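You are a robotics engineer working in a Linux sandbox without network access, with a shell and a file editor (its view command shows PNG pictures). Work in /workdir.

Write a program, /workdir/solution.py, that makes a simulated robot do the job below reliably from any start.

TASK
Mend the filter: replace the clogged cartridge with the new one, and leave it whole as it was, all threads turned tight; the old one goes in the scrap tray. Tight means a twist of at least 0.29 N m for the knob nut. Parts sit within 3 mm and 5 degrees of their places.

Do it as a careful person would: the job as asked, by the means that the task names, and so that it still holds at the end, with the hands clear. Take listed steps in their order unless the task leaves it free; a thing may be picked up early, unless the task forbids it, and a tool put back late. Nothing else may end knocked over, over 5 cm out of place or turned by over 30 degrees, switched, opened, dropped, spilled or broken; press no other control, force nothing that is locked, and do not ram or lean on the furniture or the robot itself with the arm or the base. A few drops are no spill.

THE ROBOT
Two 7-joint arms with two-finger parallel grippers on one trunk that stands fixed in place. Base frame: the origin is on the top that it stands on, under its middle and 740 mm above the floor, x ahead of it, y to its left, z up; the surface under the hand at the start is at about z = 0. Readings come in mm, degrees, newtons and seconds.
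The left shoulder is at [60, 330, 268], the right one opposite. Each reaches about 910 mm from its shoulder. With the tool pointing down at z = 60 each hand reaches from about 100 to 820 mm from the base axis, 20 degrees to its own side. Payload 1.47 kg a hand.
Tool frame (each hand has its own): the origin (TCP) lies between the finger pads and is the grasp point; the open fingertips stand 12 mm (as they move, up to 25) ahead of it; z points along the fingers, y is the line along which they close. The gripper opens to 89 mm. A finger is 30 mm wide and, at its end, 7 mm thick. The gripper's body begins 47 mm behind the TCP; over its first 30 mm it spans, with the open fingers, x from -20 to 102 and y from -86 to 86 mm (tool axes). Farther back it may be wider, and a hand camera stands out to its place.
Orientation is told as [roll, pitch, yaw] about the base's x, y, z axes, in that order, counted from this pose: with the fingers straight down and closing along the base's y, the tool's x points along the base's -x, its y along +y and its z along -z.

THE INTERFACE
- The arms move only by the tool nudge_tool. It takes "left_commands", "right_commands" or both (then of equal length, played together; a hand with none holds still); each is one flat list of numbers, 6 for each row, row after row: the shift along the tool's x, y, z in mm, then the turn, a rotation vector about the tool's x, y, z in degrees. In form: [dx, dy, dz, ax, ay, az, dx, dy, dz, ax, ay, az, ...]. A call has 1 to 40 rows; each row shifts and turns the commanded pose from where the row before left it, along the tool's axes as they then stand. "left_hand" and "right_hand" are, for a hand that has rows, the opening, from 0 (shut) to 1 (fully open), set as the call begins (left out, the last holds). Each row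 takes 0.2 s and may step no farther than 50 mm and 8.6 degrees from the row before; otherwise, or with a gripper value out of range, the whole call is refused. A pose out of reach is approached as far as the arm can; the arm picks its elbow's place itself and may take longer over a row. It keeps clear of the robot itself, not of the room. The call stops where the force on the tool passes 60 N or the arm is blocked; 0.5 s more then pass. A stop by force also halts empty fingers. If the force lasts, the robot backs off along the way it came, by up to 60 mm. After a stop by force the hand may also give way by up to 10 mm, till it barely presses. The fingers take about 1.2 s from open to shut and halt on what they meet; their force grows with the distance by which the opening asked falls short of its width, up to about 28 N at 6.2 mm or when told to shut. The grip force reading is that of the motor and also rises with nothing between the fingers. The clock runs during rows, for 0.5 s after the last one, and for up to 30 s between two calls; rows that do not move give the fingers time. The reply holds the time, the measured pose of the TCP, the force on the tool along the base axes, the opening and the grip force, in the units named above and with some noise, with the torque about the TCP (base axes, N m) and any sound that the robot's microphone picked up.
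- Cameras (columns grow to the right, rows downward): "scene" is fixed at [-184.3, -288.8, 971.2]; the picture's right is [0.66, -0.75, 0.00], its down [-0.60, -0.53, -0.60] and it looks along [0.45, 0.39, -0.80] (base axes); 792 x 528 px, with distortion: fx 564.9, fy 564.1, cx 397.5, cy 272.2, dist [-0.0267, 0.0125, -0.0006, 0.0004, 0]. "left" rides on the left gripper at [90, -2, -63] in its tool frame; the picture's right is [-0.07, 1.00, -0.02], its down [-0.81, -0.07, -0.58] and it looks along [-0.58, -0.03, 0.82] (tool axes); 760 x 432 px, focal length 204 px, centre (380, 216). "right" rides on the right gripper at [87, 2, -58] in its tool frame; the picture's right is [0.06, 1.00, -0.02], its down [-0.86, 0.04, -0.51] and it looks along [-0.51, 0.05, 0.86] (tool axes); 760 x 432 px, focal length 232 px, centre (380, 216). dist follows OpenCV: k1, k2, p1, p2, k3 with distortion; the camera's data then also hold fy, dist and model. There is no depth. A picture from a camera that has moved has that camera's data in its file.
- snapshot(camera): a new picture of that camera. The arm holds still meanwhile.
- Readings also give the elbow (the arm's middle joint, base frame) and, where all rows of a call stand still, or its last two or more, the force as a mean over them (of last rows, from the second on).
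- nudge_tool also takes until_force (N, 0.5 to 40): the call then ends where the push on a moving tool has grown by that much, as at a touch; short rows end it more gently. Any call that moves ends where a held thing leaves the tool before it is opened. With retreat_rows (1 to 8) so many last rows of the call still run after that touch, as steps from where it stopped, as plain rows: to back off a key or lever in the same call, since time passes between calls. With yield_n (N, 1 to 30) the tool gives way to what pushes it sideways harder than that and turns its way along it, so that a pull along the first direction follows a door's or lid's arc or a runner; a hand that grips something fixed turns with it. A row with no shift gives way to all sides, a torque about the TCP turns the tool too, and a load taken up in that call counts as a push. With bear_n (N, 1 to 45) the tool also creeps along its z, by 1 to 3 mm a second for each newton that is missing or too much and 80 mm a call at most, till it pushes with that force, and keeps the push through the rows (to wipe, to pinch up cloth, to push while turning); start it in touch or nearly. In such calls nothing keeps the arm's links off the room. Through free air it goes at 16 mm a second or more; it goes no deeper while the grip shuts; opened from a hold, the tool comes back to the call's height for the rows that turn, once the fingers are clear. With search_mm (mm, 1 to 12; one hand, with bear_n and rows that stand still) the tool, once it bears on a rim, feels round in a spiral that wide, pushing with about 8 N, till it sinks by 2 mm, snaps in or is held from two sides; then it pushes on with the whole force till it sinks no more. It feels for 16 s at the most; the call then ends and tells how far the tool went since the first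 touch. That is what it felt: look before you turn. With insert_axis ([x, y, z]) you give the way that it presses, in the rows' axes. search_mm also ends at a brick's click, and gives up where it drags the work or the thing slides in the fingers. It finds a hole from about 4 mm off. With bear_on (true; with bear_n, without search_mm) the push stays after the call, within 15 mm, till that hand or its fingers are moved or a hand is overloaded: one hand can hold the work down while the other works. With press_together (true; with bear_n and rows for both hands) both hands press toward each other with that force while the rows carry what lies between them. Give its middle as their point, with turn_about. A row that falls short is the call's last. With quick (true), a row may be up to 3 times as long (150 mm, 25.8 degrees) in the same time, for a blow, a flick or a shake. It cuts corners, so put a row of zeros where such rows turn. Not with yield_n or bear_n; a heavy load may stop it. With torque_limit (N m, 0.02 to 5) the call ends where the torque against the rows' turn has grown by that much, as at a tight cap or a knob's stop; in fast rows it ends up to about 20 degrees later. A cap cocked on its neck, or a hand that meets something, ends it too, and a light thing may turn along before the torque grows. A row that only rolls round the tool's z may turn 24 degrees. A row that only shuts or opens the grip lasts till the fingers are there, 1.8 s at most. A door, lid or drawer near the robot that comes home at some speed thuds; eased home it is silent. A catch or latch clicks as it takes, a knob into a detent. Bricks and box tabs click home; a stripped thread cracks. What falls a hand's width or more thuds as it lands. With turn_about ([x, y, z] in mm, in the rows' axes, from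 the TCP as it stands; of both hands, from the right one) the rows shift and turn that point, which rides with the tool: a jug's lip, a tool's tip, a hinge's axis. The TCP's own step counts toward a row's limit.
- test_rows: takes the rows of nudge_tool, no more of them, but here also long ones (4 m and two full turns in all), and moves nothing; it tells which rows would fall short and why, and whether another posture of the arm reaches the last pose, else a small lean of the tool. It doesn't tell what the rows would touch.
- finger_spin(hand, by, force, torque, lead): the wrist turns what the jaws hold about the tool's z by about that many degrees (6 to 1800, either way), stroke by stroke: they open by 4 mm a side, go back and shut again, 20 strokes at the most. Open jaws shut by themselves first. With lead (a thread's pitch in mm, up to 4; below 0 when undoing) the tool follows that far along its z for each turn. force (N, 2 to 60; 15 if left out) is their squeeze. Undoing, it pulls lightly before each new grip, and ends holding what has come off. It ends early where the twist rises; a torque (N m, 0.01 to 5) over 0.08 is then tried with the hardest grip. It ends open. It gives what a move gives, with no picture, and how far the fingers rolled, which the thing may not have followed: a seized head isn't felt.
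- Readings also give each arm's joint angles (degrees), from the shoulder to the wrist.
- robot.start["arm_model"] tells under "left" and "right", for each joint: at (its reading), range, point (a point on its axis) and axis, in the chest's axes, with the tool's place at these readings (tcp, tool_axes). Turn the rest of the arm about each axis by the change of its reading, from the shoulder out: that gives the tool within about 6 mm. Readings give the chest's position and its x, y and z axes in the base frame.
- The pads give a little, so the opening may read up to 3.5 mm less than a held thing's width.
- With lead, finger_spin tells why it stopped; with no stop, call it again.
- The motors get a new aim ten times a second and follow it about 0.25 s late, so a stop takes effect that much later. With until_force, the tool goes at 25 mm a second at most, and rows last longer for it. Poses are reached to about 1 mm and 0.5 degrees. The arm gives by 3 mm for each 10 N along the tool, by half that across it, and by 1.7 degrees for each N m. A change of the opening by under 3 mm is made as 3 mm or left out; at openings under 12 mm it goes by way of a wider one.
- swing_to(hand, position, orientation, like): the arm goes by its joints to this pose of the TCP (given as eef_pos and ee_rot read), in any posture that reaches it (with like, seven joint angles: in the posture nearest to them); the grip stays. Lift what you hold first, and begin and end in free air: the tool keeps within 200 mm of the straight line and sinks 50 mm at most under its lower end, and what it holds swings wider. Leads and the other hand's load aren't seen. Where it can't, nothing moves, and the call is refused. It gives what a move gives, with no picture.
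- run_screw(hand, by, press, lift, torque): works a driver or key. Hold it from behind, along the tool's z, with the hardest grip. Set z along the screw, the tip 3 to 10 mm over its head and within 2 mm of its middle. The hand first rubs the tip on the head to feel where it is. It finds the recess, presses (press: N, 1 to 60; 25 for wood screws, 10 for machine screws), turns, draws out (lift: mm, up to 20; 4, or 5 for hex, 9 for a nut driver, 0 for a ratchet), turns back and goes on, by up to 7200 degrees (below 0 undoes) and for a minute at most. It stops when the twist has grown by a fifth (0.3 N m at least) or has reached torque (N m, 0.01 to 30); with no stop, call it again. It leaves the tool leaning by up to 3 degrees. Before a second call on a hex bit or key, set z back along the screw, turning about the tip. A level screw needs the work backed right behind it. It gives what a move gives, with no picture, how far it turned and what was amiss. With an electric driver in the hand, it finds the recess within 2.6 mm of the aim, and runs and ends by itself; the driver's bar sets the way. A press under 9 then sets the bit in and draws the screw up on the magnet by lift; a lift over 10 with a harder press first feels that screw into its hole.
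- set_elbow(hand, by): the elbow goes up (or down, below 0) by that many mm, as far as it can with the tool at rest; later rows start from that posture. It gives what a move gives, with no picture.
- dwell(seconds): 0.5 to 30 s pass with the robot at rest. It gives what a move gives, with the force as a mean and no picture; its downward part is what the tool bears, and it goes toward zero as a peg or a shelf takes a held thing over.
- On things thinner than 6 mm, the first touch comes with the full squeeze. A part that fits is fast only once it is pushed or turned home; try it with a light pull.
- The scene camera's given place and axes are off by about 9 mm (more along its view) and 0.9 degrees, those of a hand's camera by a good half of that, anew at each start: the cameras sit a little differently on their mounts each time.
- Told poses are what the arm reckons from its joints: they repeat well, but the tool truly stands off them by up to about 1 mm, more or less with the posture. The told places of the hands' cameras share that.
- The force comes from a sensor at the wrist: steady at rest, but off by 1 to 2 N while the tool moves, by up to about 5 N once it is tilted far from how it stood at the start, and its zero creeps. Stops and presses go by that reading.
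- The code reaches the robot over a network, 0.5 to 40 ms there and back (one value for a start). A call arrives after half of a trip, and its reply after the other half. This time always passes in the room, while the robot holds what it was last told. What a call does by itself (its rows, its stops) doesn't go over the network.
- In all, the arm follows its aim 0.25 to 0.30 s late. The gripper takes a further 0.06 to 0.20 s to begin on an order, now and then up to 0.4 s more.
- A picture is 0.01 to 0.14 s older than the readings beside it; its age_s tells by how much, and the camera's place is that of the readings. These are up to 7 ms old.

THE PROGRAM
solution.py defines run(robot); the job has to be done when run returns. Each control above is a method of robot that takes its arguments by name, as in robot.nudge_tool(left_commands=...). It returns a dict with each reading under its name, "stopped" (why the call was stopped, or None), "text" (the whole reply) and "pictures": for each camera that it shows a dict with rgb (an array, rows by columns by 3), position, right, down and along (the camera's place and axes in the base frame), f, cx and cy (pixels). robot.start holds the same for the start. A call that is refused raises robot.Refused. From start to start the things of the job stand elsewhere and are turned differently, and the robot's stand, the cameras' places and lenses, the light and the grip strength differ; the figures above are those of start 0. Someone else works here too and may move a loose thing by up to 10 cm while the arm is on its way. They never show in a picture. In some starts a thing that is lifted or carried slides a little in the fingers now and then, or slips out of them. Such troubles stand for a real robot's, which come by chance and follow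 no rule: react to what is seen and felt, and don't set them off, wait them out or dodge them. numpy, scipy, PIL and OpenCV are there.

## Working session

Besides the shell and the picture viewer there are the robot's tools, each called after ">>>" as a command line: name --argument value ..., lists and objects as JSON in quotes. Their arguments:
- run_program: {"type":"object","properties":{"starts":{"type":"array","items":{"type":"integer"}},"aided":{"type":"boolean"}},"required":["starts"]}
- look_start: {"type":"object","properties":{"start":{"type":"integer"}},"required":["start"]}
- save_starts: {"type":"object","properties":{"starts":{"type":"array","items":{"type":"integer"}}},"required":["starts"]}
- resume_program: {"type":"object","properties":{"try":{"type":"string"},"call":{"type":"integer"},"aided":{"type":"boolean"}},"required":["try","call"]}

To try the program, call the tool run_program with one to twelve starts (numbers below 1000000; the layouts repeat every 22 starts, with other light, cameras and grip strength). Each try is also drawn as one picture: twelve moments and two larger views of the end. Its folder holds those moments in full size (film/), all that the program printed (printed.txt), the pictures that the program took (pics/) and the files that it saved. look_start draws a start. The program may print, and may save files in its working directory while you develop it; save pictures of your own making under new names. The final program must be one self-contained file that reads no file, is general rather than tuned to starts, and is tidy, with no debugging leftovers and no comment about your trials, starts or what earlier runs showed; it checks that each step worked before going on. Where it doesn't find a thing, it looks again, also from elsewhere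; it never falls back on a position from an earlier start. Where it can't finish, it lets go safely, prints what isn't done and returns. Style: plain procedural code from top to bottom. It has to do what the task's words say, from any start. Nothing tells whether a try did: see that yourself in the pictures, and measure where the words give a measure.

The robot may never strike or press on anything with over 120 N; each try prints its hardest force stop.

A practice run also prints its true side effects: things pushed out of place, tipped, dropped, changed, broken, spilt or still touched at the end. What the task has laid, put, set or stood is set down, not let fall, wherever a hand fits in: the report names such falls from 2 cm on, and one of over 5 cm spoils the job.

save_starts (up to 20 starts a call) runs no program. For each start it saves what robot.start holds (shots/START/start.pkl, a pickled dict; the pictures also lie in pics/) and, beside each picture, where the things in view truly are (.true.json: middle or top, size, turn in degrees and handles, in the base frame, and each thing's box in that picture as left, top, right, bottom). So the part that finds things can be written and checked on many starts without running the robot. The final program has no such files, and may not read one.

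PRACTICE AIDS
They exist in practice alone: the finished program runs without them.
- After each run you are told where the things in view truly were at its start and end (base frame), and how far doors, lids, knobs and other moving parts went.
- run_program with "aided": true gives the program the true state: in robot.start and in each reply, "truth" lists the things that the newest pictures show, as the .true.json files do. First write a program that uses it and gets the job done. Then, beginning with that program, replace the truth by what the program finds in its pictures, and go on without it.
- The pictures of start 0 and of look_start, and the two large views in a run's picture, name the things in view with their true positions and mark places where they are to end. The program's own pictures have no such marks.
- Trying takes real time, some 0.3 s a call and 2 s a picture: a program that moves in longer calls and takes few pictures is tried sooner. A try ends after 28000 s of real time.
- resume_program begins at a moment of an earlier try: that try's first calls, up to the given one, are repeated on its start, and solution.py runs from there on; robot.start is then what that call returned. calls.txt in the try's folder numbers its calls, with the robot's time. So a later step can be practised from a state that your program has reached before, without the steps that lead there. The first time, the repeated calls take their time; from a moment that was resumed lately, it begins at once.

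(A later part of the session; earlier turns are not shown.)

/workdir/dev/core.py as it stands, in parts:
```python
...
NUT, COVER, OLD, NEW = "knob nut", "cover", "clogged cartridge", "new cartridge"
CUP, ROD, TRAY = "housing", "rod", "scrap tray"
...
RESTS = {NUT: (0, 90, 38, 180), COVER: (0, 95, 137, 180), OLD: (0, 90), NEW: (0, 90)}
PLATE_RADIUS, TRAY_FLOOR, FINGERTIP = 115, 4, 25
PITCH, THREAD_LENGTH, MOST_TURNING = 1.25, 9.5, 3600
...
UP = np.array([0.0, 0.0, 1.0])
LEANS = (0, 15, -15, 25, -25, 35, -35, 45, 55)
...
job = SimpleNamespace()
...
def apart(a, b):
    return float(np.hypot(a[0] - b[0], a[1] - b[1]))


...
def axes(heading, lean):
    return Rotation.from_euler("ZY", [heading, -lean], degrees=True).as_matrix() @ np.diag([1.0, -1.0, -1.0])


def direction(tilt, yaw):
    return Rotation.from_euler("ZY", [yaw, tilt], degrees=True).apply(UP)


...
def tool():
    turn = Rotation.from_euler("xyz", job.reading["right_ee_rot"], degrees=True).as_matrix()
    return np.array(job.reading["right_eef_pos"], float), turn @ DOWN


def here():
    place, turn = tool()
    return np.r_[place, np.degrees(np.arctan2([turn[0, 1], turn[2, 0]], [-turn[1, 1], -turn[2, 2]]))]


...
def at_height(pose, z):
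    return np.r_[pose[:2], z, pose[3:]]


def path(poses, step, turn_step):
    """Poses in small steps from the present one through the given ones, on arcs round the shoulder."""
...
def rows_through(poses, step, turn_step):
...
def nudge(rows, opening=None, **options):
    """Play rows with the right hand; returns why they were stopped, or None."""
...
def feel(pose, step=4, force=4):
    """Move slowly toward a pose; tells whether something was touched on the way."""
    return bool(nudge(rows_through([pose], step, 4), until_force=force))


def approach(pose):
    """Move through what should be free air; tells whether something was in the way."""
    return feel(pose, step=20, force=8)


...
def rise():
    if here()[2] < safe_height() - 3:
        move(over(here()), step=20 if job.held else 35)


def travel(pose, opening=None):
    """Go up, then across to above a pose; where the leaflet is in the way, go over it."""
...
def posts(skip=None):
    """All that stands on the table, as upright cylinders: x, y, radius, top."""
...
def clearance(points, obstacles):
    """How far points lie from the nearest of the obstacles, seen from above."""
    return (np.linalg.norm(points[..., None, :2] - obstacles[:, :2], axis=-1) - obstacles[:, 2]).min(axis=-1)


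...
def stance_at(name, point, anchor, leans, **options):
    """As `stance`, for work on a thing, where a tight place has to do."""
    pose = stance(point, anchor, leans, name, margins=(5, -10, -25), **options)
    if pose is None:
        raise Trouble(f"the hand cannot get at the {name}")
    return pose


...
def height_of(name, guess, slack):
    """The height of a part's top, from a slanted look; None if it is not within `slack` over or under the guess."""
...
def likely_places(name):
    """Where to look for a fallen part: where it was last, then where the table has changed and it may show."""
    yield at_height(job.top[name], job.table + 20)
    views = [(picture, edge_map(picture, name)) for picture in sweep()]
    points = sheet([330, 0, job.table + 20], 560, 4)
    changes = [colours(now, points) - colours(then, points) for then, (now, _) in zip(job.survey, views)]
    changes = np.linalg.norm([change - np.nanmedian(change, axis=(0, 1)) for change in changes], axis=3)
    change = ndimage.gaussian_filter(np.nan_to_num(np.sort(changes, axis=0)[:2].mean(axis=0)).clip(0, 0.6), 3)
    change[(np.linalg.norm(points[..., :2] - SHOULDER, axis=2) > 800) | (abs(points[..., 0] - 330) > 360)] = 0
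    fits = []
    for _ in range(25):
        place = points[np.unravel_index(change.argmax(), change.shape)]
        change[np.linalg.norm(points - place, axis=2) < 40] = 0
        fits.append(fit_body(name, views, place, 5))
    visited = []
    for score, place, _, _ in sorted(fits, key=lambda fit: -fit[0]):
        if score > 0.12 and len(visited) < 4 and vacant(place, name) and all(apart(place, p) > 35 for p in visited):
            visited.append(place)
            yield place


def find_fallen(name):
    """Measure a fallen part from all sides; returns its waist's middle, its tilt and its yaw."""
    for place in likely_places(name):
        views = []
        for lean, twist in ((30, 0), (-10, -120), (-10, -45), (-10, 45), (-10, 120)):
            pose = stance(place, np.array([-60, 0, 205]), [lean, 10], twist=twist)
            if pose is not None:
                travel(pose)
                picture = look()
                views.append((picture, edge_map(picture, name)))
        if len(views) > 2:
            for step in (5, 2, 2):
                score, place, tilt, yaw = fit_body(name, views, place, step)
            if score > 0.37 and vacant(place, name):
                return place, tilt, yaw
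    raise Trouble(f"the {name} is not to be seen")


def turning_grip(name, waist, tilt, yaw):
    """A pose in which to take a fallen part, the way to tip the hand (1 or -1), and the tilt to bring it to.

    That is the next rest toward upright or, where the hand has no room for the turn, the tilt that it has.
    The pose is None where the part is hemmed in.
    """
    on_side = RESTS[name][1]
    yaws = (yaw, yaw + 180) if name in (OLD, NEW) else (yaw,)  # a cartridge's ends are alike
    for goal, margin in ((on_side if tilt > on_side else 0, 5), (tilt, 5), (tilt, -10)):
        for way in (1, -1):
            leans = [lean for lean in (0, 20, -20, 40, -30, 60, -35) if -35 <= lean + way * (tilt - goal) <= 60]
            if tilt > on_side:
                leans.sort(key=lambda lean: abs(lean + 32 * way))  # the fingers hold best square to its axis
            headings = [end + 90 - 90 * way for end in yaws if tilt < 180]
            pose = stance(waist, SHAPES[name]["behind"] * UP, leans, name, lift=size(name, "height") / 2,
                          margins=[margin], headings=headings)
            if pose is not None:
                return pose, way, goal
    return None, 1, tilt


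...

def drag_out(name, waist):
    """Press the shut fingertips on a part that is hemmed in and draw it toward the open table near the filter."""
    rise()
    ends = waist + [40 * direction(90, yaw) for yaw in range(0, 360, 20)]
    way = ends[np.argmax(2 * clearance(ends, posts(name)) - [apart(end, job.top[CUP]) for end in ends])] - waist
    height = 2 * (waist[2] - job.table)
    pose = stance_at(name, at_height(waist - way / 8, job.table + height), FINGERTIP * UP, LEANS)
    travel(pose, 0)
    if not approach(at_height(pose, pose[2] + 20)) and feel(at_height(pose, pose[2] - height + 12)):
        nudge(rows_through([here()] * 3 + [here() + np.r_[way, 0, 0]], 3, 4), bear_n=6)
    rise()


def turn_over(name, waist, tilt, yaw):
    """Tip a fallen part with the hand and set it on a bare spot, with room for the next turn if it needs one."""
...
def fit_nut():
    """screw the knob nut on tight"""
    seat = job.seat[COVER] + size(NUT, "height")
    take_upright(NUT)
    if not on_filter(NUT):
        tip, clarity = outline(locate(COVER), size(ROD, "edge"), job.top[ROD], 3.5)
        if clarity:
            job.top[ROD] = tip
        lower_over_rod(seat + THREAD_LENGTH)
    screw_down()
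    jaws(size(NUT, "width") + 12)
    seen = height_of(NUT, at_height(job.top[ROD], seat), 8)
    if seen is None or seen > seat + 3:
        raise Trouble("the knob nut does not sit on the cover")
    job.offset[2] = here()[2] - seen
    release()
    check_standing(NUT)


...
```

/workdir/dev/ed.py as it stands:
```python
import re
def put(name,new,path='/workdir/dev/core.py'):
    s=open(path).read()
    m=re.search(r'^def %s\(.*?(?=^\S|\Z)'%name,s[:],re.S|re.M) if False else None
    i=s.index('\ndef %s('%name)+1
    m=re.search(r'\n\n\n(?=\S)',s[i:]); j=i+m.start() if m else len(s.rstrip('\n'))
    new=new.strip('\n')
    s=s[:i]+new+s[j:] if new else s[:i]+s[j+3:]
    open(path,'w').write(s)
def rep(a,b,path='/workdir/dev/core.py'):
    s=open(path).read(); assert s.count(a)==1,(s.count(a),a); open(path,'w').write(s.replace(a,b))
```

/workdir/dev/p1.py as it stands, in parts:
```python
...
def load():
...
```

View /workdir/dev/m1033.png

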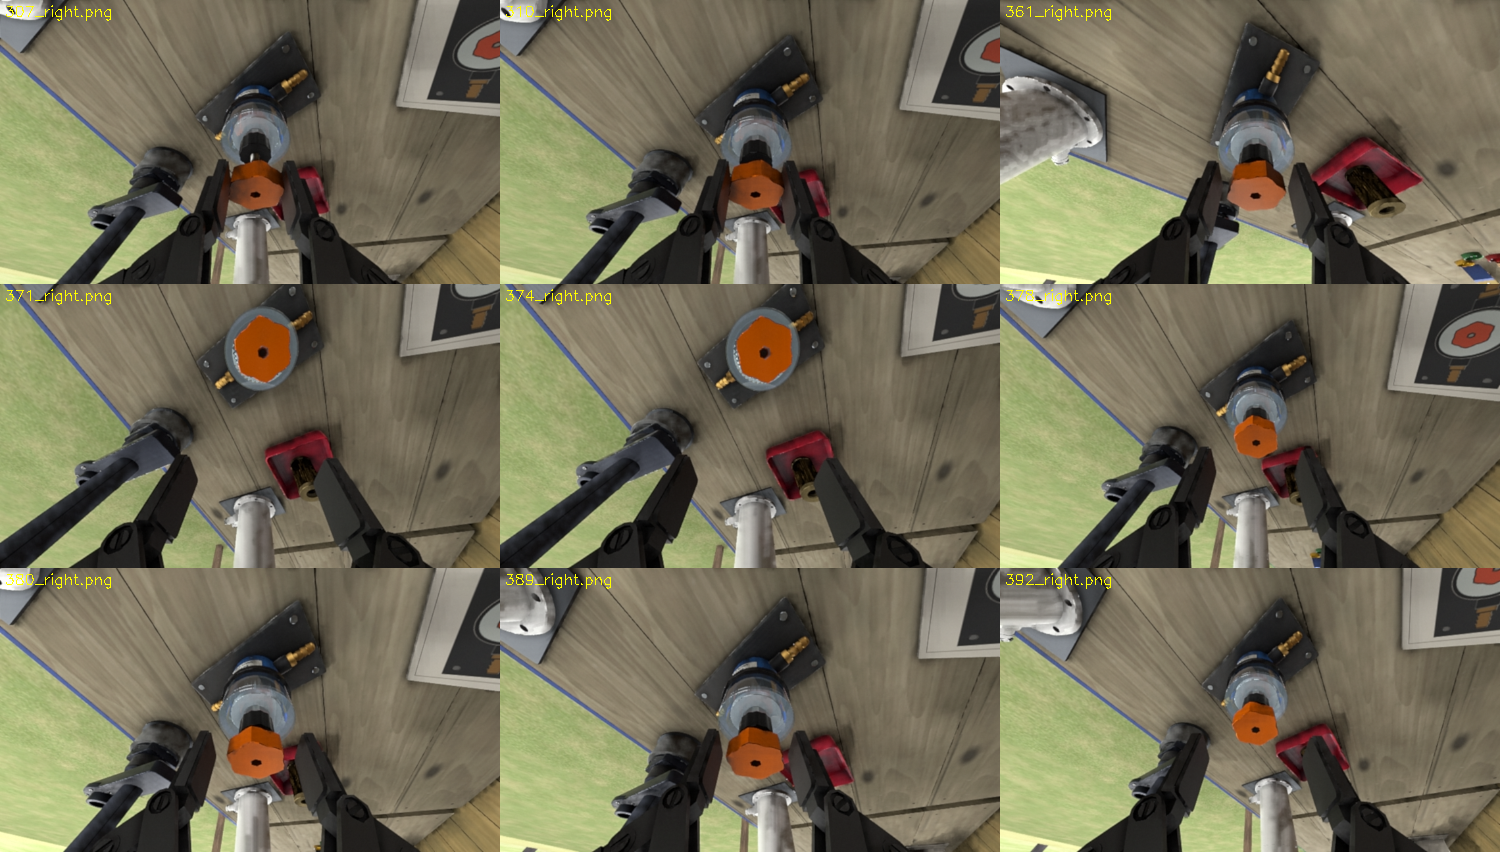

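```bash
cd /workdir; cat > /tmp/e.py <<'E'
import sys; sys.path.insert(0,'/workdir/dev')
from ed import *
rep("seen = height_of(NUT, at_height(job.top[ROD], seat), 8)","seen = height_of(NUT, at_height(tool()[0], seat), 8)")
rep("[lean, 10], twist=twist)","[lean, 10, 30, 45], twist=twist)")
rep("axis=2) > 800)","axis=2) > 870)")
E
python3 /tmp/e.py; cat dev/core.py dev/wrap.py > solution.py; cat dev/x4.py
```

```text
_G=grip; _NU=nudge; _PLAN=[]; _RNG=[]; _ARM=[]
def grip(name,*a,**k):
    _G(name,*a,**k)
    if not _RNG:
        _RNG.append(np.random.default_rng(SEED+int(abs(job.robot.start['right_eef_pos'][0])*10)))
        _PLAN.extend(_RNG[0].choice(['measure_filter','remove_cover','scrap_old','fit_new','fit_cover','fit_nut'],2,replace=False,p=[.2,.15,.15,.15,.1,.25]))
    step=next((f.name for f in _tb.extract_stack() if f.name in _PLAN),None)
    if step:
        _PLAN.remove(step); _ARM[:]=[_RNG[0].uniform(90,300) if step not in('measure_filter','remove_cover') else _RNG[0].uniform(50,200 if name==NUT else 110)]
def nudge(rows,opening=None,**options):
    if _ARM and job.held and not options:
        rows=np.array(rows,float); way=np.cumsum(np.linalg.norm(rows[:,:3],axis=1))
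        if way[-1]>_ARM[0]:
            k=int(np.argmax(way>_ARM.pop()))
            if k: _NU(rows[:k])
            _log('INJECT',job.held); name=job.held
            a=_RNG[0].uniform(-8,8)
            _NU([[0,0,0,0,a,0]]*2); _NU([[0,0,0,0,-a,0]]*2+list(rows[k:k+1]),job.reading['right_opening']+6); jaws(0)
        else: _ARM[0]-=way[-1]
    return _NU(rows,opening,**options)
```

>>> run_program --starts '[1030,1033]' --aided true

```text
start 1030: the program ran to its end; ended at 536 s after 347 calls; force stops 0; side effects: none; picture: runs/046_start1030/film.png
truly, at the start (base frame, mm): filter housing middle [280.0, -54.0, 66.0], turned -84.0 degrees; new cartridge middle [162.0, 285.0, 32.0], turned -5.0 degrees; filter cover middle [280.0, -54.0, 95.0], turned -84.0 degrees; knob nut middle [280.0, -54.0, 141.0], turned 55.0 degrees; clogged cartridge middle [280.0, -54.0, 57.0], turned -84.0 degrees; tray top [258.0, -261.0, -6.0], turned -84.0 degrees; leaflet middle [524.0, 170.0, 123.0], turned -104.0 degrees; scrap tray middle [258.0, -261.0, 9.0], turned -84.0 degrees
truly, at the end (base frame, mm): filter housing middle [280.0, -54.0, 66.0], turned -84.0 degrees; new cartridge middle [280.0, -54.0, 57.0], turned 57.0 degrees; filter cover middle [280.0, -55.0, 95.0], turned -92.0 degrees; knob nut middle [280.0, -54.0, 139.0], turned 142.0 degrees; clogged cartridge middle [259.0, -262.0, 36.0], turned -119.0 degrees; tray top [258.0, -261.0, -6.0], turned -84.0 degrees; scrap tray middle [258.0, -261.0, 9.0], turned -84.0 degrees
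Trying to put the cover back: the cover slipped out of the fingers.
The filter is mended.
t 535.7 calls 347 scale 0.950 table -8.1

start 1033: the program ran to its end; ended at 420 s after 268 calls; force stops 0; side effects: none; picture: runs/046_start1033/film.png
truly, at the start (base frame, mm): filter housing middle [245.0, 47.0, 72.0], turned -167.0 degrees; new cartridge middle [217.0, 301.0, 38.0], turned 16.0 degrees; filter cover middle [245.0, 47.0, 101.0], turned -167.0 degrees; knob nut middle [245.0, 47.0, 145.0], turned -167.0 degrees; clogged cartridge middle [245.0, 47.0, 62.0], turned -167.0 degrees; tray top [241.0, -214.0, 0.0], turned -90.0 degrees; leaflet middle [569.0, 146.0, 129.0], turned -94.0 degrees; scrap tray middle [241.0, -214.0, 14.0], turned -90.0 degrees
truly, at the end (base frame, mm): filter housing middle [246.0, 48.0, 72.0], turned -167.0 degrees; new cartridge middle [246.0, 48.0, 62.0], turned 49.0 degrees; filter cover middle [245.0, 48.0, 101.0], turned -172.0 degrees; knob nut middle [246.0, 48.0, 145.0], turned 164.0 degrees; clogged cartridge middle [241.0, -213.0, 42.0], turned 162.0 degrees; tray top [241.0, -214.0, 0.0], turned -90.0 degrees; scrap tray middle [241.0, -214.0, 14.0], turned -90.0 degrees
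The filter is mended.
t 420.3 calls 268 scale 0.945 table -3.9
```

```bash
cd /workdir; grep "height_of" runs/046_*/log.txt | awk -F: '{a[$1]=$0} END{for(k in a) print a[k]}'; ls runs/045_start1030/pics | head -18 | tr '\n' ' '; cat runs/045_start1030/pics/$(ls runs/045_start1030/pics | grep right.json | sed -n 2p) | head -c 600; cat > dev/mkres3.py <<'E'
"""Resume build for an unaided run: state from an aided twin, survey pictures from the run itself."""
import sys,pickle,base64,glob,cv2,numpy as np
twin,run,patch,body=sys.argv[1:5]
R=pickle.load(open(f'runs/{twin}/rec.pkl','rb'))
st=[r for r in R if 'fit_new' in r['stack'] and 'close_in' in r['stack']][1]['state']
exec(patch)
f=sorted(glob.glob(f'runs/{run}/pics/*_right.png'),key=lambda p:int(p.split('/')[-1].split('_')[0]))[1:6]
sv=[(r['cam'],cv2.imencode('.jpg',cv2.imread(p)[...,::-1],[1,92])[1].tobytes()) for r,p in zip(R,f)]
s=open('dev/core.py').read()+open('dev/wrap.py').read()+f'''
import base64 as _b
def _run(robot):
    st,sv=_pk.loads(_b.b64decode({base64.b64encode(pickle.dumps((st,sv)))!r}))
    job.held=None; rd=robot.dwell(seconds=0.5)
    vars(job).update(st,robot=robot,reading=rd)
    job.survey=[dict(c,rgb=cv2.imdecode(np.frombuffer(j,np.uint8),1)) for c,j in sv]
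'''+''.join('    '+l+'\n' for l in body.split('\n'))
open('solution.py','w').write(s)
E
python3 dev/mkres3.py 046_start1030 045_start1030 "st['top']['cover'][:2]=450,-165; st['top']['knob nut'][:2]=300,150; st['top']['new cartridge'][:2]=200,270" "find_again(NEW)"; ls -la solution.py
```

```text
runs/046_start1033/log.txt:< height_of knob nut [245.4 47.6 155.1] 8 -> 156.13  TRUE [246.0 48.0 156.0] tilt 0
runs/046_start1030/log.txt:< height_of knob nut [278.8 -52.9 150.3] 8 -> 150.89  TRUE [280.0 -54.0 151.0] tilt 0
000_left.json 000_left.png 000_right.json 000_right.png 000_scene.json 000_scene.png 009_right.json 009_right.png 011_right.json 011_right.png 014_right.json 014_right.png 016_right.json 016_right.png 019_right.json 019_right.png 022_right.json 022_right.png {"position": [360.9, -185.7, 478.6], "right": [-0.058, -0.9965, 0.0607], "down": [-0.9341, 0.0757, 0.349], "along": [-0.3524, -0.0364, -0.9352], "f": 212.9, "cx": 380.0, "cy": 216.0, "age_s": 0.053}-rw-r--r-- 1 agent agent 521664 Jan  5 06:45 solution.py
```

>>> resume_program --try "045_start1030" --call 298 --aided true

```text
start 1030: the program crashed; ended at 595 s after 1158 calls; force stops 0; side effects: none; picture: runs/047_start1030/film.png
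truly, at the start (base frame, mm): filter housing middle [280.0, -54.0, 66.0], turned -84.0 degrees; new cartridge middle [162.0, 285.0, 32.0], turned -5.0 degrees; filter cover middle [280.0, -54.0, 95.0], turned -84.0 degrees; knob nut middle [280.0, -54.0, 141.0], turned 55.0 degrees; clogged cartridge middle [280.0, -54.0, 57.0], turned -84.0 degrees; tray top [258.0, -261.0, -6.0], turned -84.0 degrees; leaflet middle [524.0, 170.0, 123.0], turned -104.0 degrees; scrap tray middle [258.0, -261.0, 9.0], turned -84.0 degrees
truly, at the end (base frame, mm): filter housing middle [280.0, -54.0, 66.0], turned -84.0 degrees; new cartridge middle [209.0, 497.0, 16.0], turned 99.0 degrees; filter cover middle [450.0, -165.0, 23.0], turned -113.0 degrees; knob nut middle [300.0, 150.0, 2.0], turned 80.0 degrees; clogged cartridge middle [259.0, -260.0, 36.0], turned -120.0 degrees; tray top [258.0, -261.0, -6.0], turned -84.0 degrees; leaflet middle [524.0, 170.0, 123.0], turned -104.0 degrees
t 589.1 calls 1158 scale 0.950 table -8.1
Traceback (most recent call last):
  File "solution.py", line 1167, in run
    try: _run(_Proxy(robot))
         ~~~~^^^^^^^^^^^^^^^
  File "solution.py", line 1178, in _run
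    find_again(NEW)
    ~~~~~~~~~~^^^^^
  File "solution.py", line 1149, in g
    try: r=fn(*a,**k)
           ~~^^^^^^^^
  File "solution.py", line 961, in find_again
    turn_over(name, waist, tilt, yaw)
    ~~~~~~~~~^^^^^^^^^^^^^^^^^^^^^^^^
  File "solution.py", line 1149, in g
    try: r=fn(*a,**k)
           ~~^^^^^^^^
  File "solution.py", line 921, in turn_over
    drag_out(name, waist)
    ~~~~~~~~^^^^^^^^^^^^^
  File "solution.py", line 1149, in g
    try: r=fn(*a,**k)
           ~~^^^^^^^^
  File "solution.py", line 910, in drag_out
    pose = stance_at(name, at_height(waist - way / 8, job.table + height), FINGERTIP * UP, LEANS)
  File "solution.py", line 280, in stance_at
    raise Trouble(f"the hand cannot get at the {name}")
<run_path>.Trouble: the hand cannot get at the new cartridge
```

```bash
cd /workdir; cp dev/core.py solution.py; grep -v " test \|stance\|snap" runs/047_start1030/log.txt | grep -A9 -E "find_fallen|drag_out" | cut -c1-190 | head -70
```

```text
< find_fallen new cartridge -> [203.0 450.0 17.6 90.0 0.0] 
> turn_over new cartridge [203.0 450.0 17.6] 90 0
< turning_grip new cartridge [203.0 450.0 17.6] 90 0 -> (None, 1, 90) 
> drag_out new cartridge [203.0 450.0 17.6]
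  #414 t560 nudge [228.5 445.8 191.8] rot[-0.5 55.3 -55.3] F[0.2 0.4 -0.2] Tz0.06 o0.0 {'right_hand': 0.0}
  #415 t565 nudge [209.4 433.8 78.0] rot[0.5 54.9 -54.6] F[0.4 0.9 0.3] Tz0.10 o0.0 {'until_force': 8}
  #416 t567 nudge [209.9 433.5 65.7] rot[-0.1 55.1 -55.0] F[0.4 0.3 0.3] Tz0.04 o0.0 {'until_force': 4} STOP stopped in row 6 (right hand): the force on the tool changed by as muc
  MOVED new cartridge [205.0 451.0 16.0] 87.0 -> [209.0 496.0 16.0] 99.0 tilt 90 seen at #417
  #417 t571 nudge [230.5 459.4 43.4] rot[-0.1 55.0 -55.0] F[0.2 0.8 -0.3] Tz0.07 o0.0 {'bear_n': 6}
  #418 t572 nudge [231.1 459.5 192.1] rot[0.0 55.0 -55.0] F[0.6 1.0 -0.3] Tz0.14 o0.0 
  #419 t574 nudge [231.3 459.5 192.1] rot[0.0 55.0 -55.0] F[0.3 0.2 0.1] Tz0.04 o88.9 {'right_hand': 1.0}
  #420 t576 nudge [230.0 457.7 356.6] rot[0.0 54.8 -55.2] F[0.1 0.5 0.2] Tz0.04 o88.9  | right hand out of reach, approached as far as the arm can: row 5 (row 5: the arm is stretched; short 
  #421 t579 swing [279.4 -190.3 399.7] rot[0.0 10.0 -180.0] F[0.1 0.5 0.3] Tz0.00 o88.9 {'hand': 'right'}
--
< find_fallen new cartridge -> [209.0 496.0 17.6 90.0 6.0] 
> turn_over new cartridge [209.0 496.0 17.6] 90 6
< turning_grip new cartridge [209.0 496.0 17.6] 90 6 -> (None, 1, 90) 
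> drag_out new cartridge [209.0 496.0 17.6]
! drag_out Trouble('the hand cannot get at the new cartridge')
! turn_over Trouble('the hand cannot get at the new cartridge')
! find_again Trouble('the hand cannot get at the new cartridge')
```

View /workdir/runs/047_start1030/film.png

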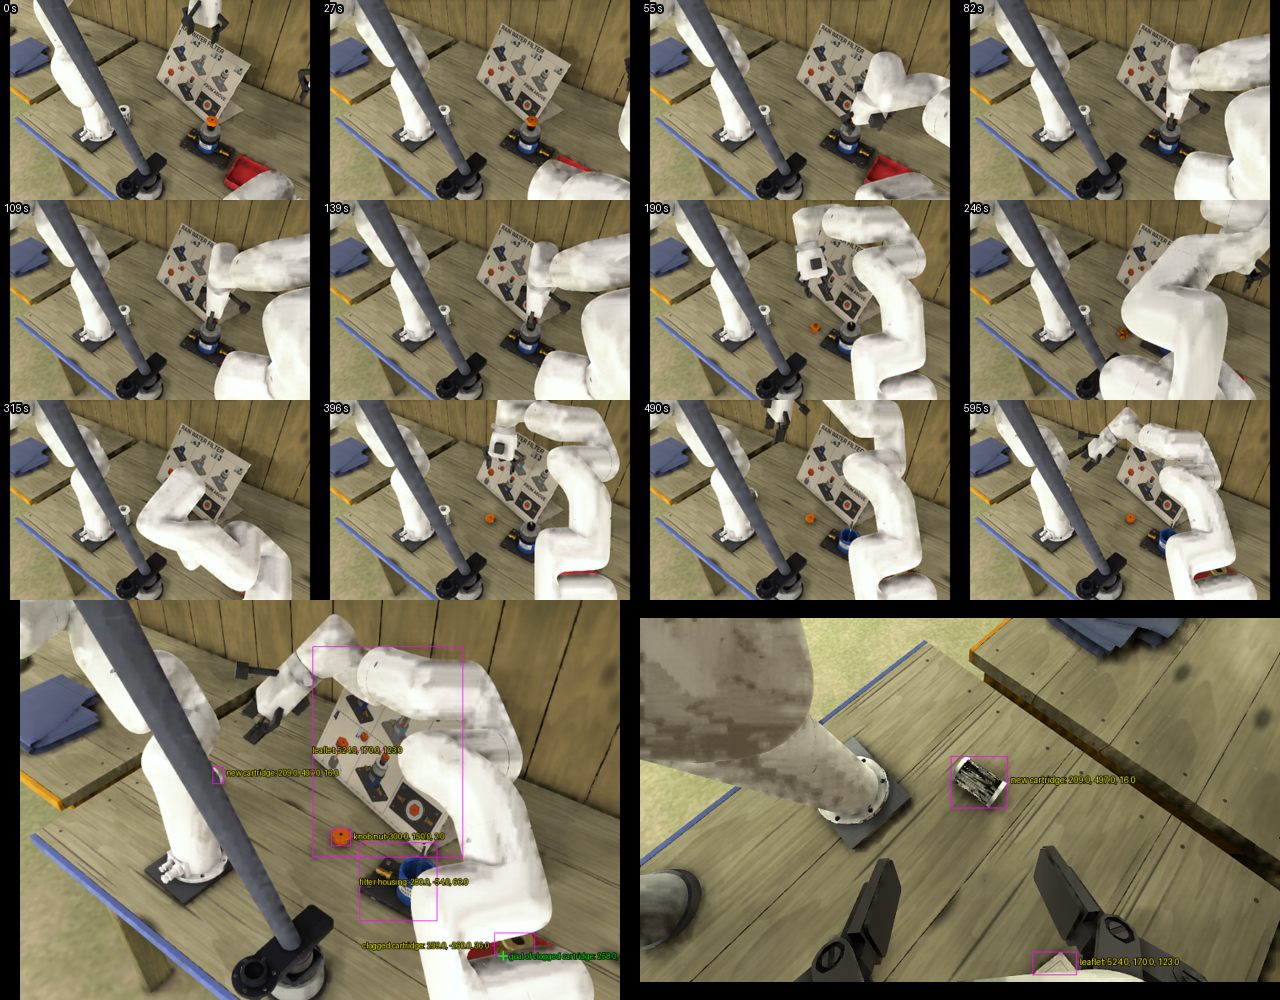

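```bash
cd /workdir; cat > /tmp/e.py <<'E'
import sys; sys.path.insert(0,'/workdir/dev')
from ed import *
put('drag_out','''def drag_out(name, waist):
    """Press the shut fingertips on a part that is hard to get at and draw it toward the open table near the filter."""
    rise()
    ends = waist + [40 * direction(90, yaw) for yaw in range(0, 360, 20)]
    way = ends[np.argmax(2 * clearance(ends, posts(name)).clip(None, 80) - [apart(end, job.top[CUP]) for end in ends])] - waist
    height = 2 * (waist[2] - job.table)
    pose = stance_at(name, at_height(waist - way / 5, job.table + height), FINGERTIP * UP, LEANS)
    pose[:3] += FINGER_WIDTH / 2 * np.sign(pose[4]) * axes(*pose[3:])[:, 0]  # leaning fingers touch with a corner
    travel(pose, 0)
    if not approach(at_height(pose, pose[2] + 20)) and feel(at_height(pose, pose[2] - height + 12)):
        rows = rows_through([here()] * 3 + [here() + np.r_[way, 0, 0]], 3, 4)
        nudge(rows, bear_n=6, insert_axis=(-UP @ tool()[1]).tolist())
    rise()
''')
rep("PLATE_RADIUS, TRAY_FLOOR, FINGERTIP = 115, 4, 25","PLATE_RADIUS, TRAY_FLOOR, FINGERTIP, FINGER_WIDTH = 115, 4, 25, 30")
E
python3 /tmp/e.py; python3 dev/mkres3.py 046_start1030 045_start1030 "st['top']['cover'][:2]=450,-165; st['top']['knob nut'][:2]=300,150; st['top']['new cartridge'][:2]=200,445" "find_again(NEW)"
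```

```text
(no output)
```

>>> resume_program --try "045_start1030" --call 298 --aided true

```text
start 1030: the program ran to its end; ended at 724 s after 828 calls; force stops 0; side effects: none; picture: runs/048_start1030/film.png
truly, at the start (base frame, mm): filter housing middle [280.0, -54.0, 66.0], turned -84.0 degrees; new cartridge middle [162.0, 285.0, 32.0], turned -5.0 degrees; filter cover middle [280.0, -54.0, 95.0], turned -84.0 degrees; knob nut middle [280.0, -54.0, 141.0], turned 55.0 degrees; clogged cartridge middle [280.0, -54.0, 57.0], turned -84.0 degrees; tray top [258.0, -261.0, -6.0], turned -84.0 degrees; leaflet middle [524.0, 170.0, 123.0], turned -104.0 degrees; scrap tray middle [258.0, -261.0, 9.0], turned -84.0 degrees
truly, at the end (base frame, mm): filter housing middle [280.0, -54.0, 66.0], turned -84.0 degrees; new cartridge middle [150.0, 106.0, 32.0], turned -169.0 degrees; filter cover middle [450.0, -165.0, 23.0], turned -113.0 degrees; knob nut middle [300.0, 150.0, 2.0], turned 80.0 degrees; clogged cartridge middle [259.0, -260.0, 36.0], turned -120.0 degrees; leaflet middle [524.0, 170.0, 123.0], turned -104.0 degrees
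t 723.5 calls 828 scale 0.950 table -8.1
```

```bash
cd /workdir; cp dev/core.py solution.py; grep -v " test \|stance\|snap" runs/048_start1030/log.txt | grep -E "find_fallen|drag_out|MOVED|bear_n|turning_grip|grip_fallen|STOP|find_again" | cut -c1-200 | head -50; awk 'length>120' dev/core.py; grep -l "> drag_out" runs/*/log.txt
```

```text
> find_again new cartridge
< find_fallen new cartridge -> [203.0 450.0 17.6 90.0 354.0] 
< turning_grip new cartridge [203.0 450.0 17.6] 90 354 -> (None, 1, 90) 
> drag_out new cartridge [203.0 450.0 17.6]
  #397 t525 nudge [208.1 448.9 66.3] rot[0.4 55.0 -54.7] F[0.7 0.4 0.2] Tz0.07 o0.0 {'until_force': 4} STOP stopped in row 9 (right hand): the force on the tool changed by as muc
  MOVED new cartridge [204.0 450.0 16.0] 87.0 -> [202.0 359.0 16.0] 83.0 tilt 90 seen at #398
  #398 t528 nudge [215.2 410.1 28.5] rot[0.0 55.1 -55.0] F[0.6 0.8 4.7] Tz0.13 o0.0 {'bear_n': 6, 'insert_axis': [-0.8191520442889918, -0.0040042864029437575, 0.5735624586978901]}
  MOVED new cartridge [202.0 359.0 16.0] 83.0 -> [201.0 356.0 16.0] 83.0 tilt 90 seen at #399
< find_fallen new cartridge -> [200.0 355.0 17.6 90.0 354.0] 
< turning_grip new cartridge [200.0 355.0 17.6] 90 354 -> (None, 1, 90) 
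> drag_out new cartridge [200.0 355.0 17.6]
  #720 t598 nudge [194.1 364.9 68.4] rot[-0.5 -25.2 139.2] F[0.7 1.1 0.9] Tz0.08 o0.0 {'until_force': 4} STOP stopped in row 9 (right hand): the force on the tool changed by as muc
  MOVED new cartridge [201.0 356.0 16.0] 83.0 -> [220.0 322.0 16.0] 83.0 tilt 90 seen at #721
  #721 t602 nudge [213.3 331.7 68.4] rot[-0.1 -25.3 139.0] F[-0.3 1.6 5.7] Tz0.03 o0.0 {'bear_n': 6, 'insert_axis': [0.42577929156507255, 0.007896005393233818, 0.904792599424407]}
< find_fallen new cartridge -> [218.0 321.0 17.6 90.0 174.0] 
< turning_grip new cartridge [218.0 321.0 17.6] 90 174 -> [218.0 321.0 27.6 354.0 0.0 1.0 90.0] 
< grip_fallen new cartridge [218.0 321.0 27.6 354.0 0.0] -> True 
  #776 t650 nudge [149.5 105.8 27.5] rot[-0.3 0.3 -117.0] F[0.2 0.5 0.5] Tz0.00 o49.0 {'until_force': 4} INHAND [0.8 1.3 11.5] tilt 90 yaw 153.0 STOP stopped in row 8 (right hand): the force on the to
< find_fallen new cartridge -> [149.7 107.7 17.6 90.0 60.0] 
< turning_grip new cartridge [149.7 107.7 17.6] 90 60 -> [152.2 112.0 26.3 60.0 -30.0 1.0 0.0] 
< grip_fallen new cartridge [152.2 112.0 26.3 60.0 -30.0] -> True 
  #807 t701 nudge [153.3 97.0 38.4] rot[-0.4 59.9 -72.1] F[0.1 0.4 0.5] Tz0.03 o49.8 {'until_force': 4} INHAND [-0.7 -0.3 11.5] tilt 179 yaw -169.0 STOP stopped in row 8 (right hand): the force on the
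< find_fallen new cartridge -> [148.5 105.9 33.7 0.0 0.0] 
< find_again new cartridge -> None  top [148.5 105.9 75.5] TRUE [150.0 106.0 74.0] tilt 180
    way = ends[np.argmax(2 * clearance(ends, posts(name)).clip(None, 80) - [apart(end, job.top[CUP]) for end in ends])] - waist
runs/021_start23/log.txt
runs/021_start27/log.txt
runs/021_start33/log.txt
runs/023_start50/log.txt
runs/024_start50/log.txt
runs/025_start50/log.txt
runs/026_start62/log.txt
runs/026_start63/log.txt
runs/031_start80/log.txt
runs/047_start1030/log.txt
runs/048_start1030/log.txt
```

```bash
cd /workdir; cat > /tmp/e.py <<'E'
import sys; sys.path.insert(0,'/workdir/dev')
from ed import *
rep('''    way = ends[np.argmax(2 * clearance(ends, posts(name)).clip(None, 80) - [apart(end, job.top[CUP]) for end in ends])] - waist
''','''    gaps = np.minimum(clearance(ends, posts(name)), 80)
    way = ends[np.argmax(2 * gaps - [apart(end, job.top[CUP]) for end in ends])] - waist
''')
rep("The pose is None where the part is hemmed in.","The pose is None where the hand cannot get at the part.")
E
python3 /tmp/e.py; awk 'length>120' dev/core.py; cp dev/core.py dev/core_v7.py; tail -22 runs/031_start80/solution.py | head -4; grep -n "^SEED" runs/031_start80/solution.py runs/026_start62/solution.py; grep -n "^_G=grip\|^# ======== dev" runs/031_start80/solution.py; (cat dev/core.py dev/wrap.py dev/x4.py; echo "SEED=11") > solution.py; python3 -m py_compile solution.py && echo ok
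```

```text
_G=grip; _NU=nudge; _PLAN=[]; _RNG=[]; _ARM=[]
def grip(name,*a,**k):
    _G(name,*a,**k)
runs/031_start80/solution.py:1183:SEED=2
1091:# ======== development wrapper
1163:_G=grip; _NU=nudge; _PLAN=[]; _RNG=[]; _ARM=[]
ok
```

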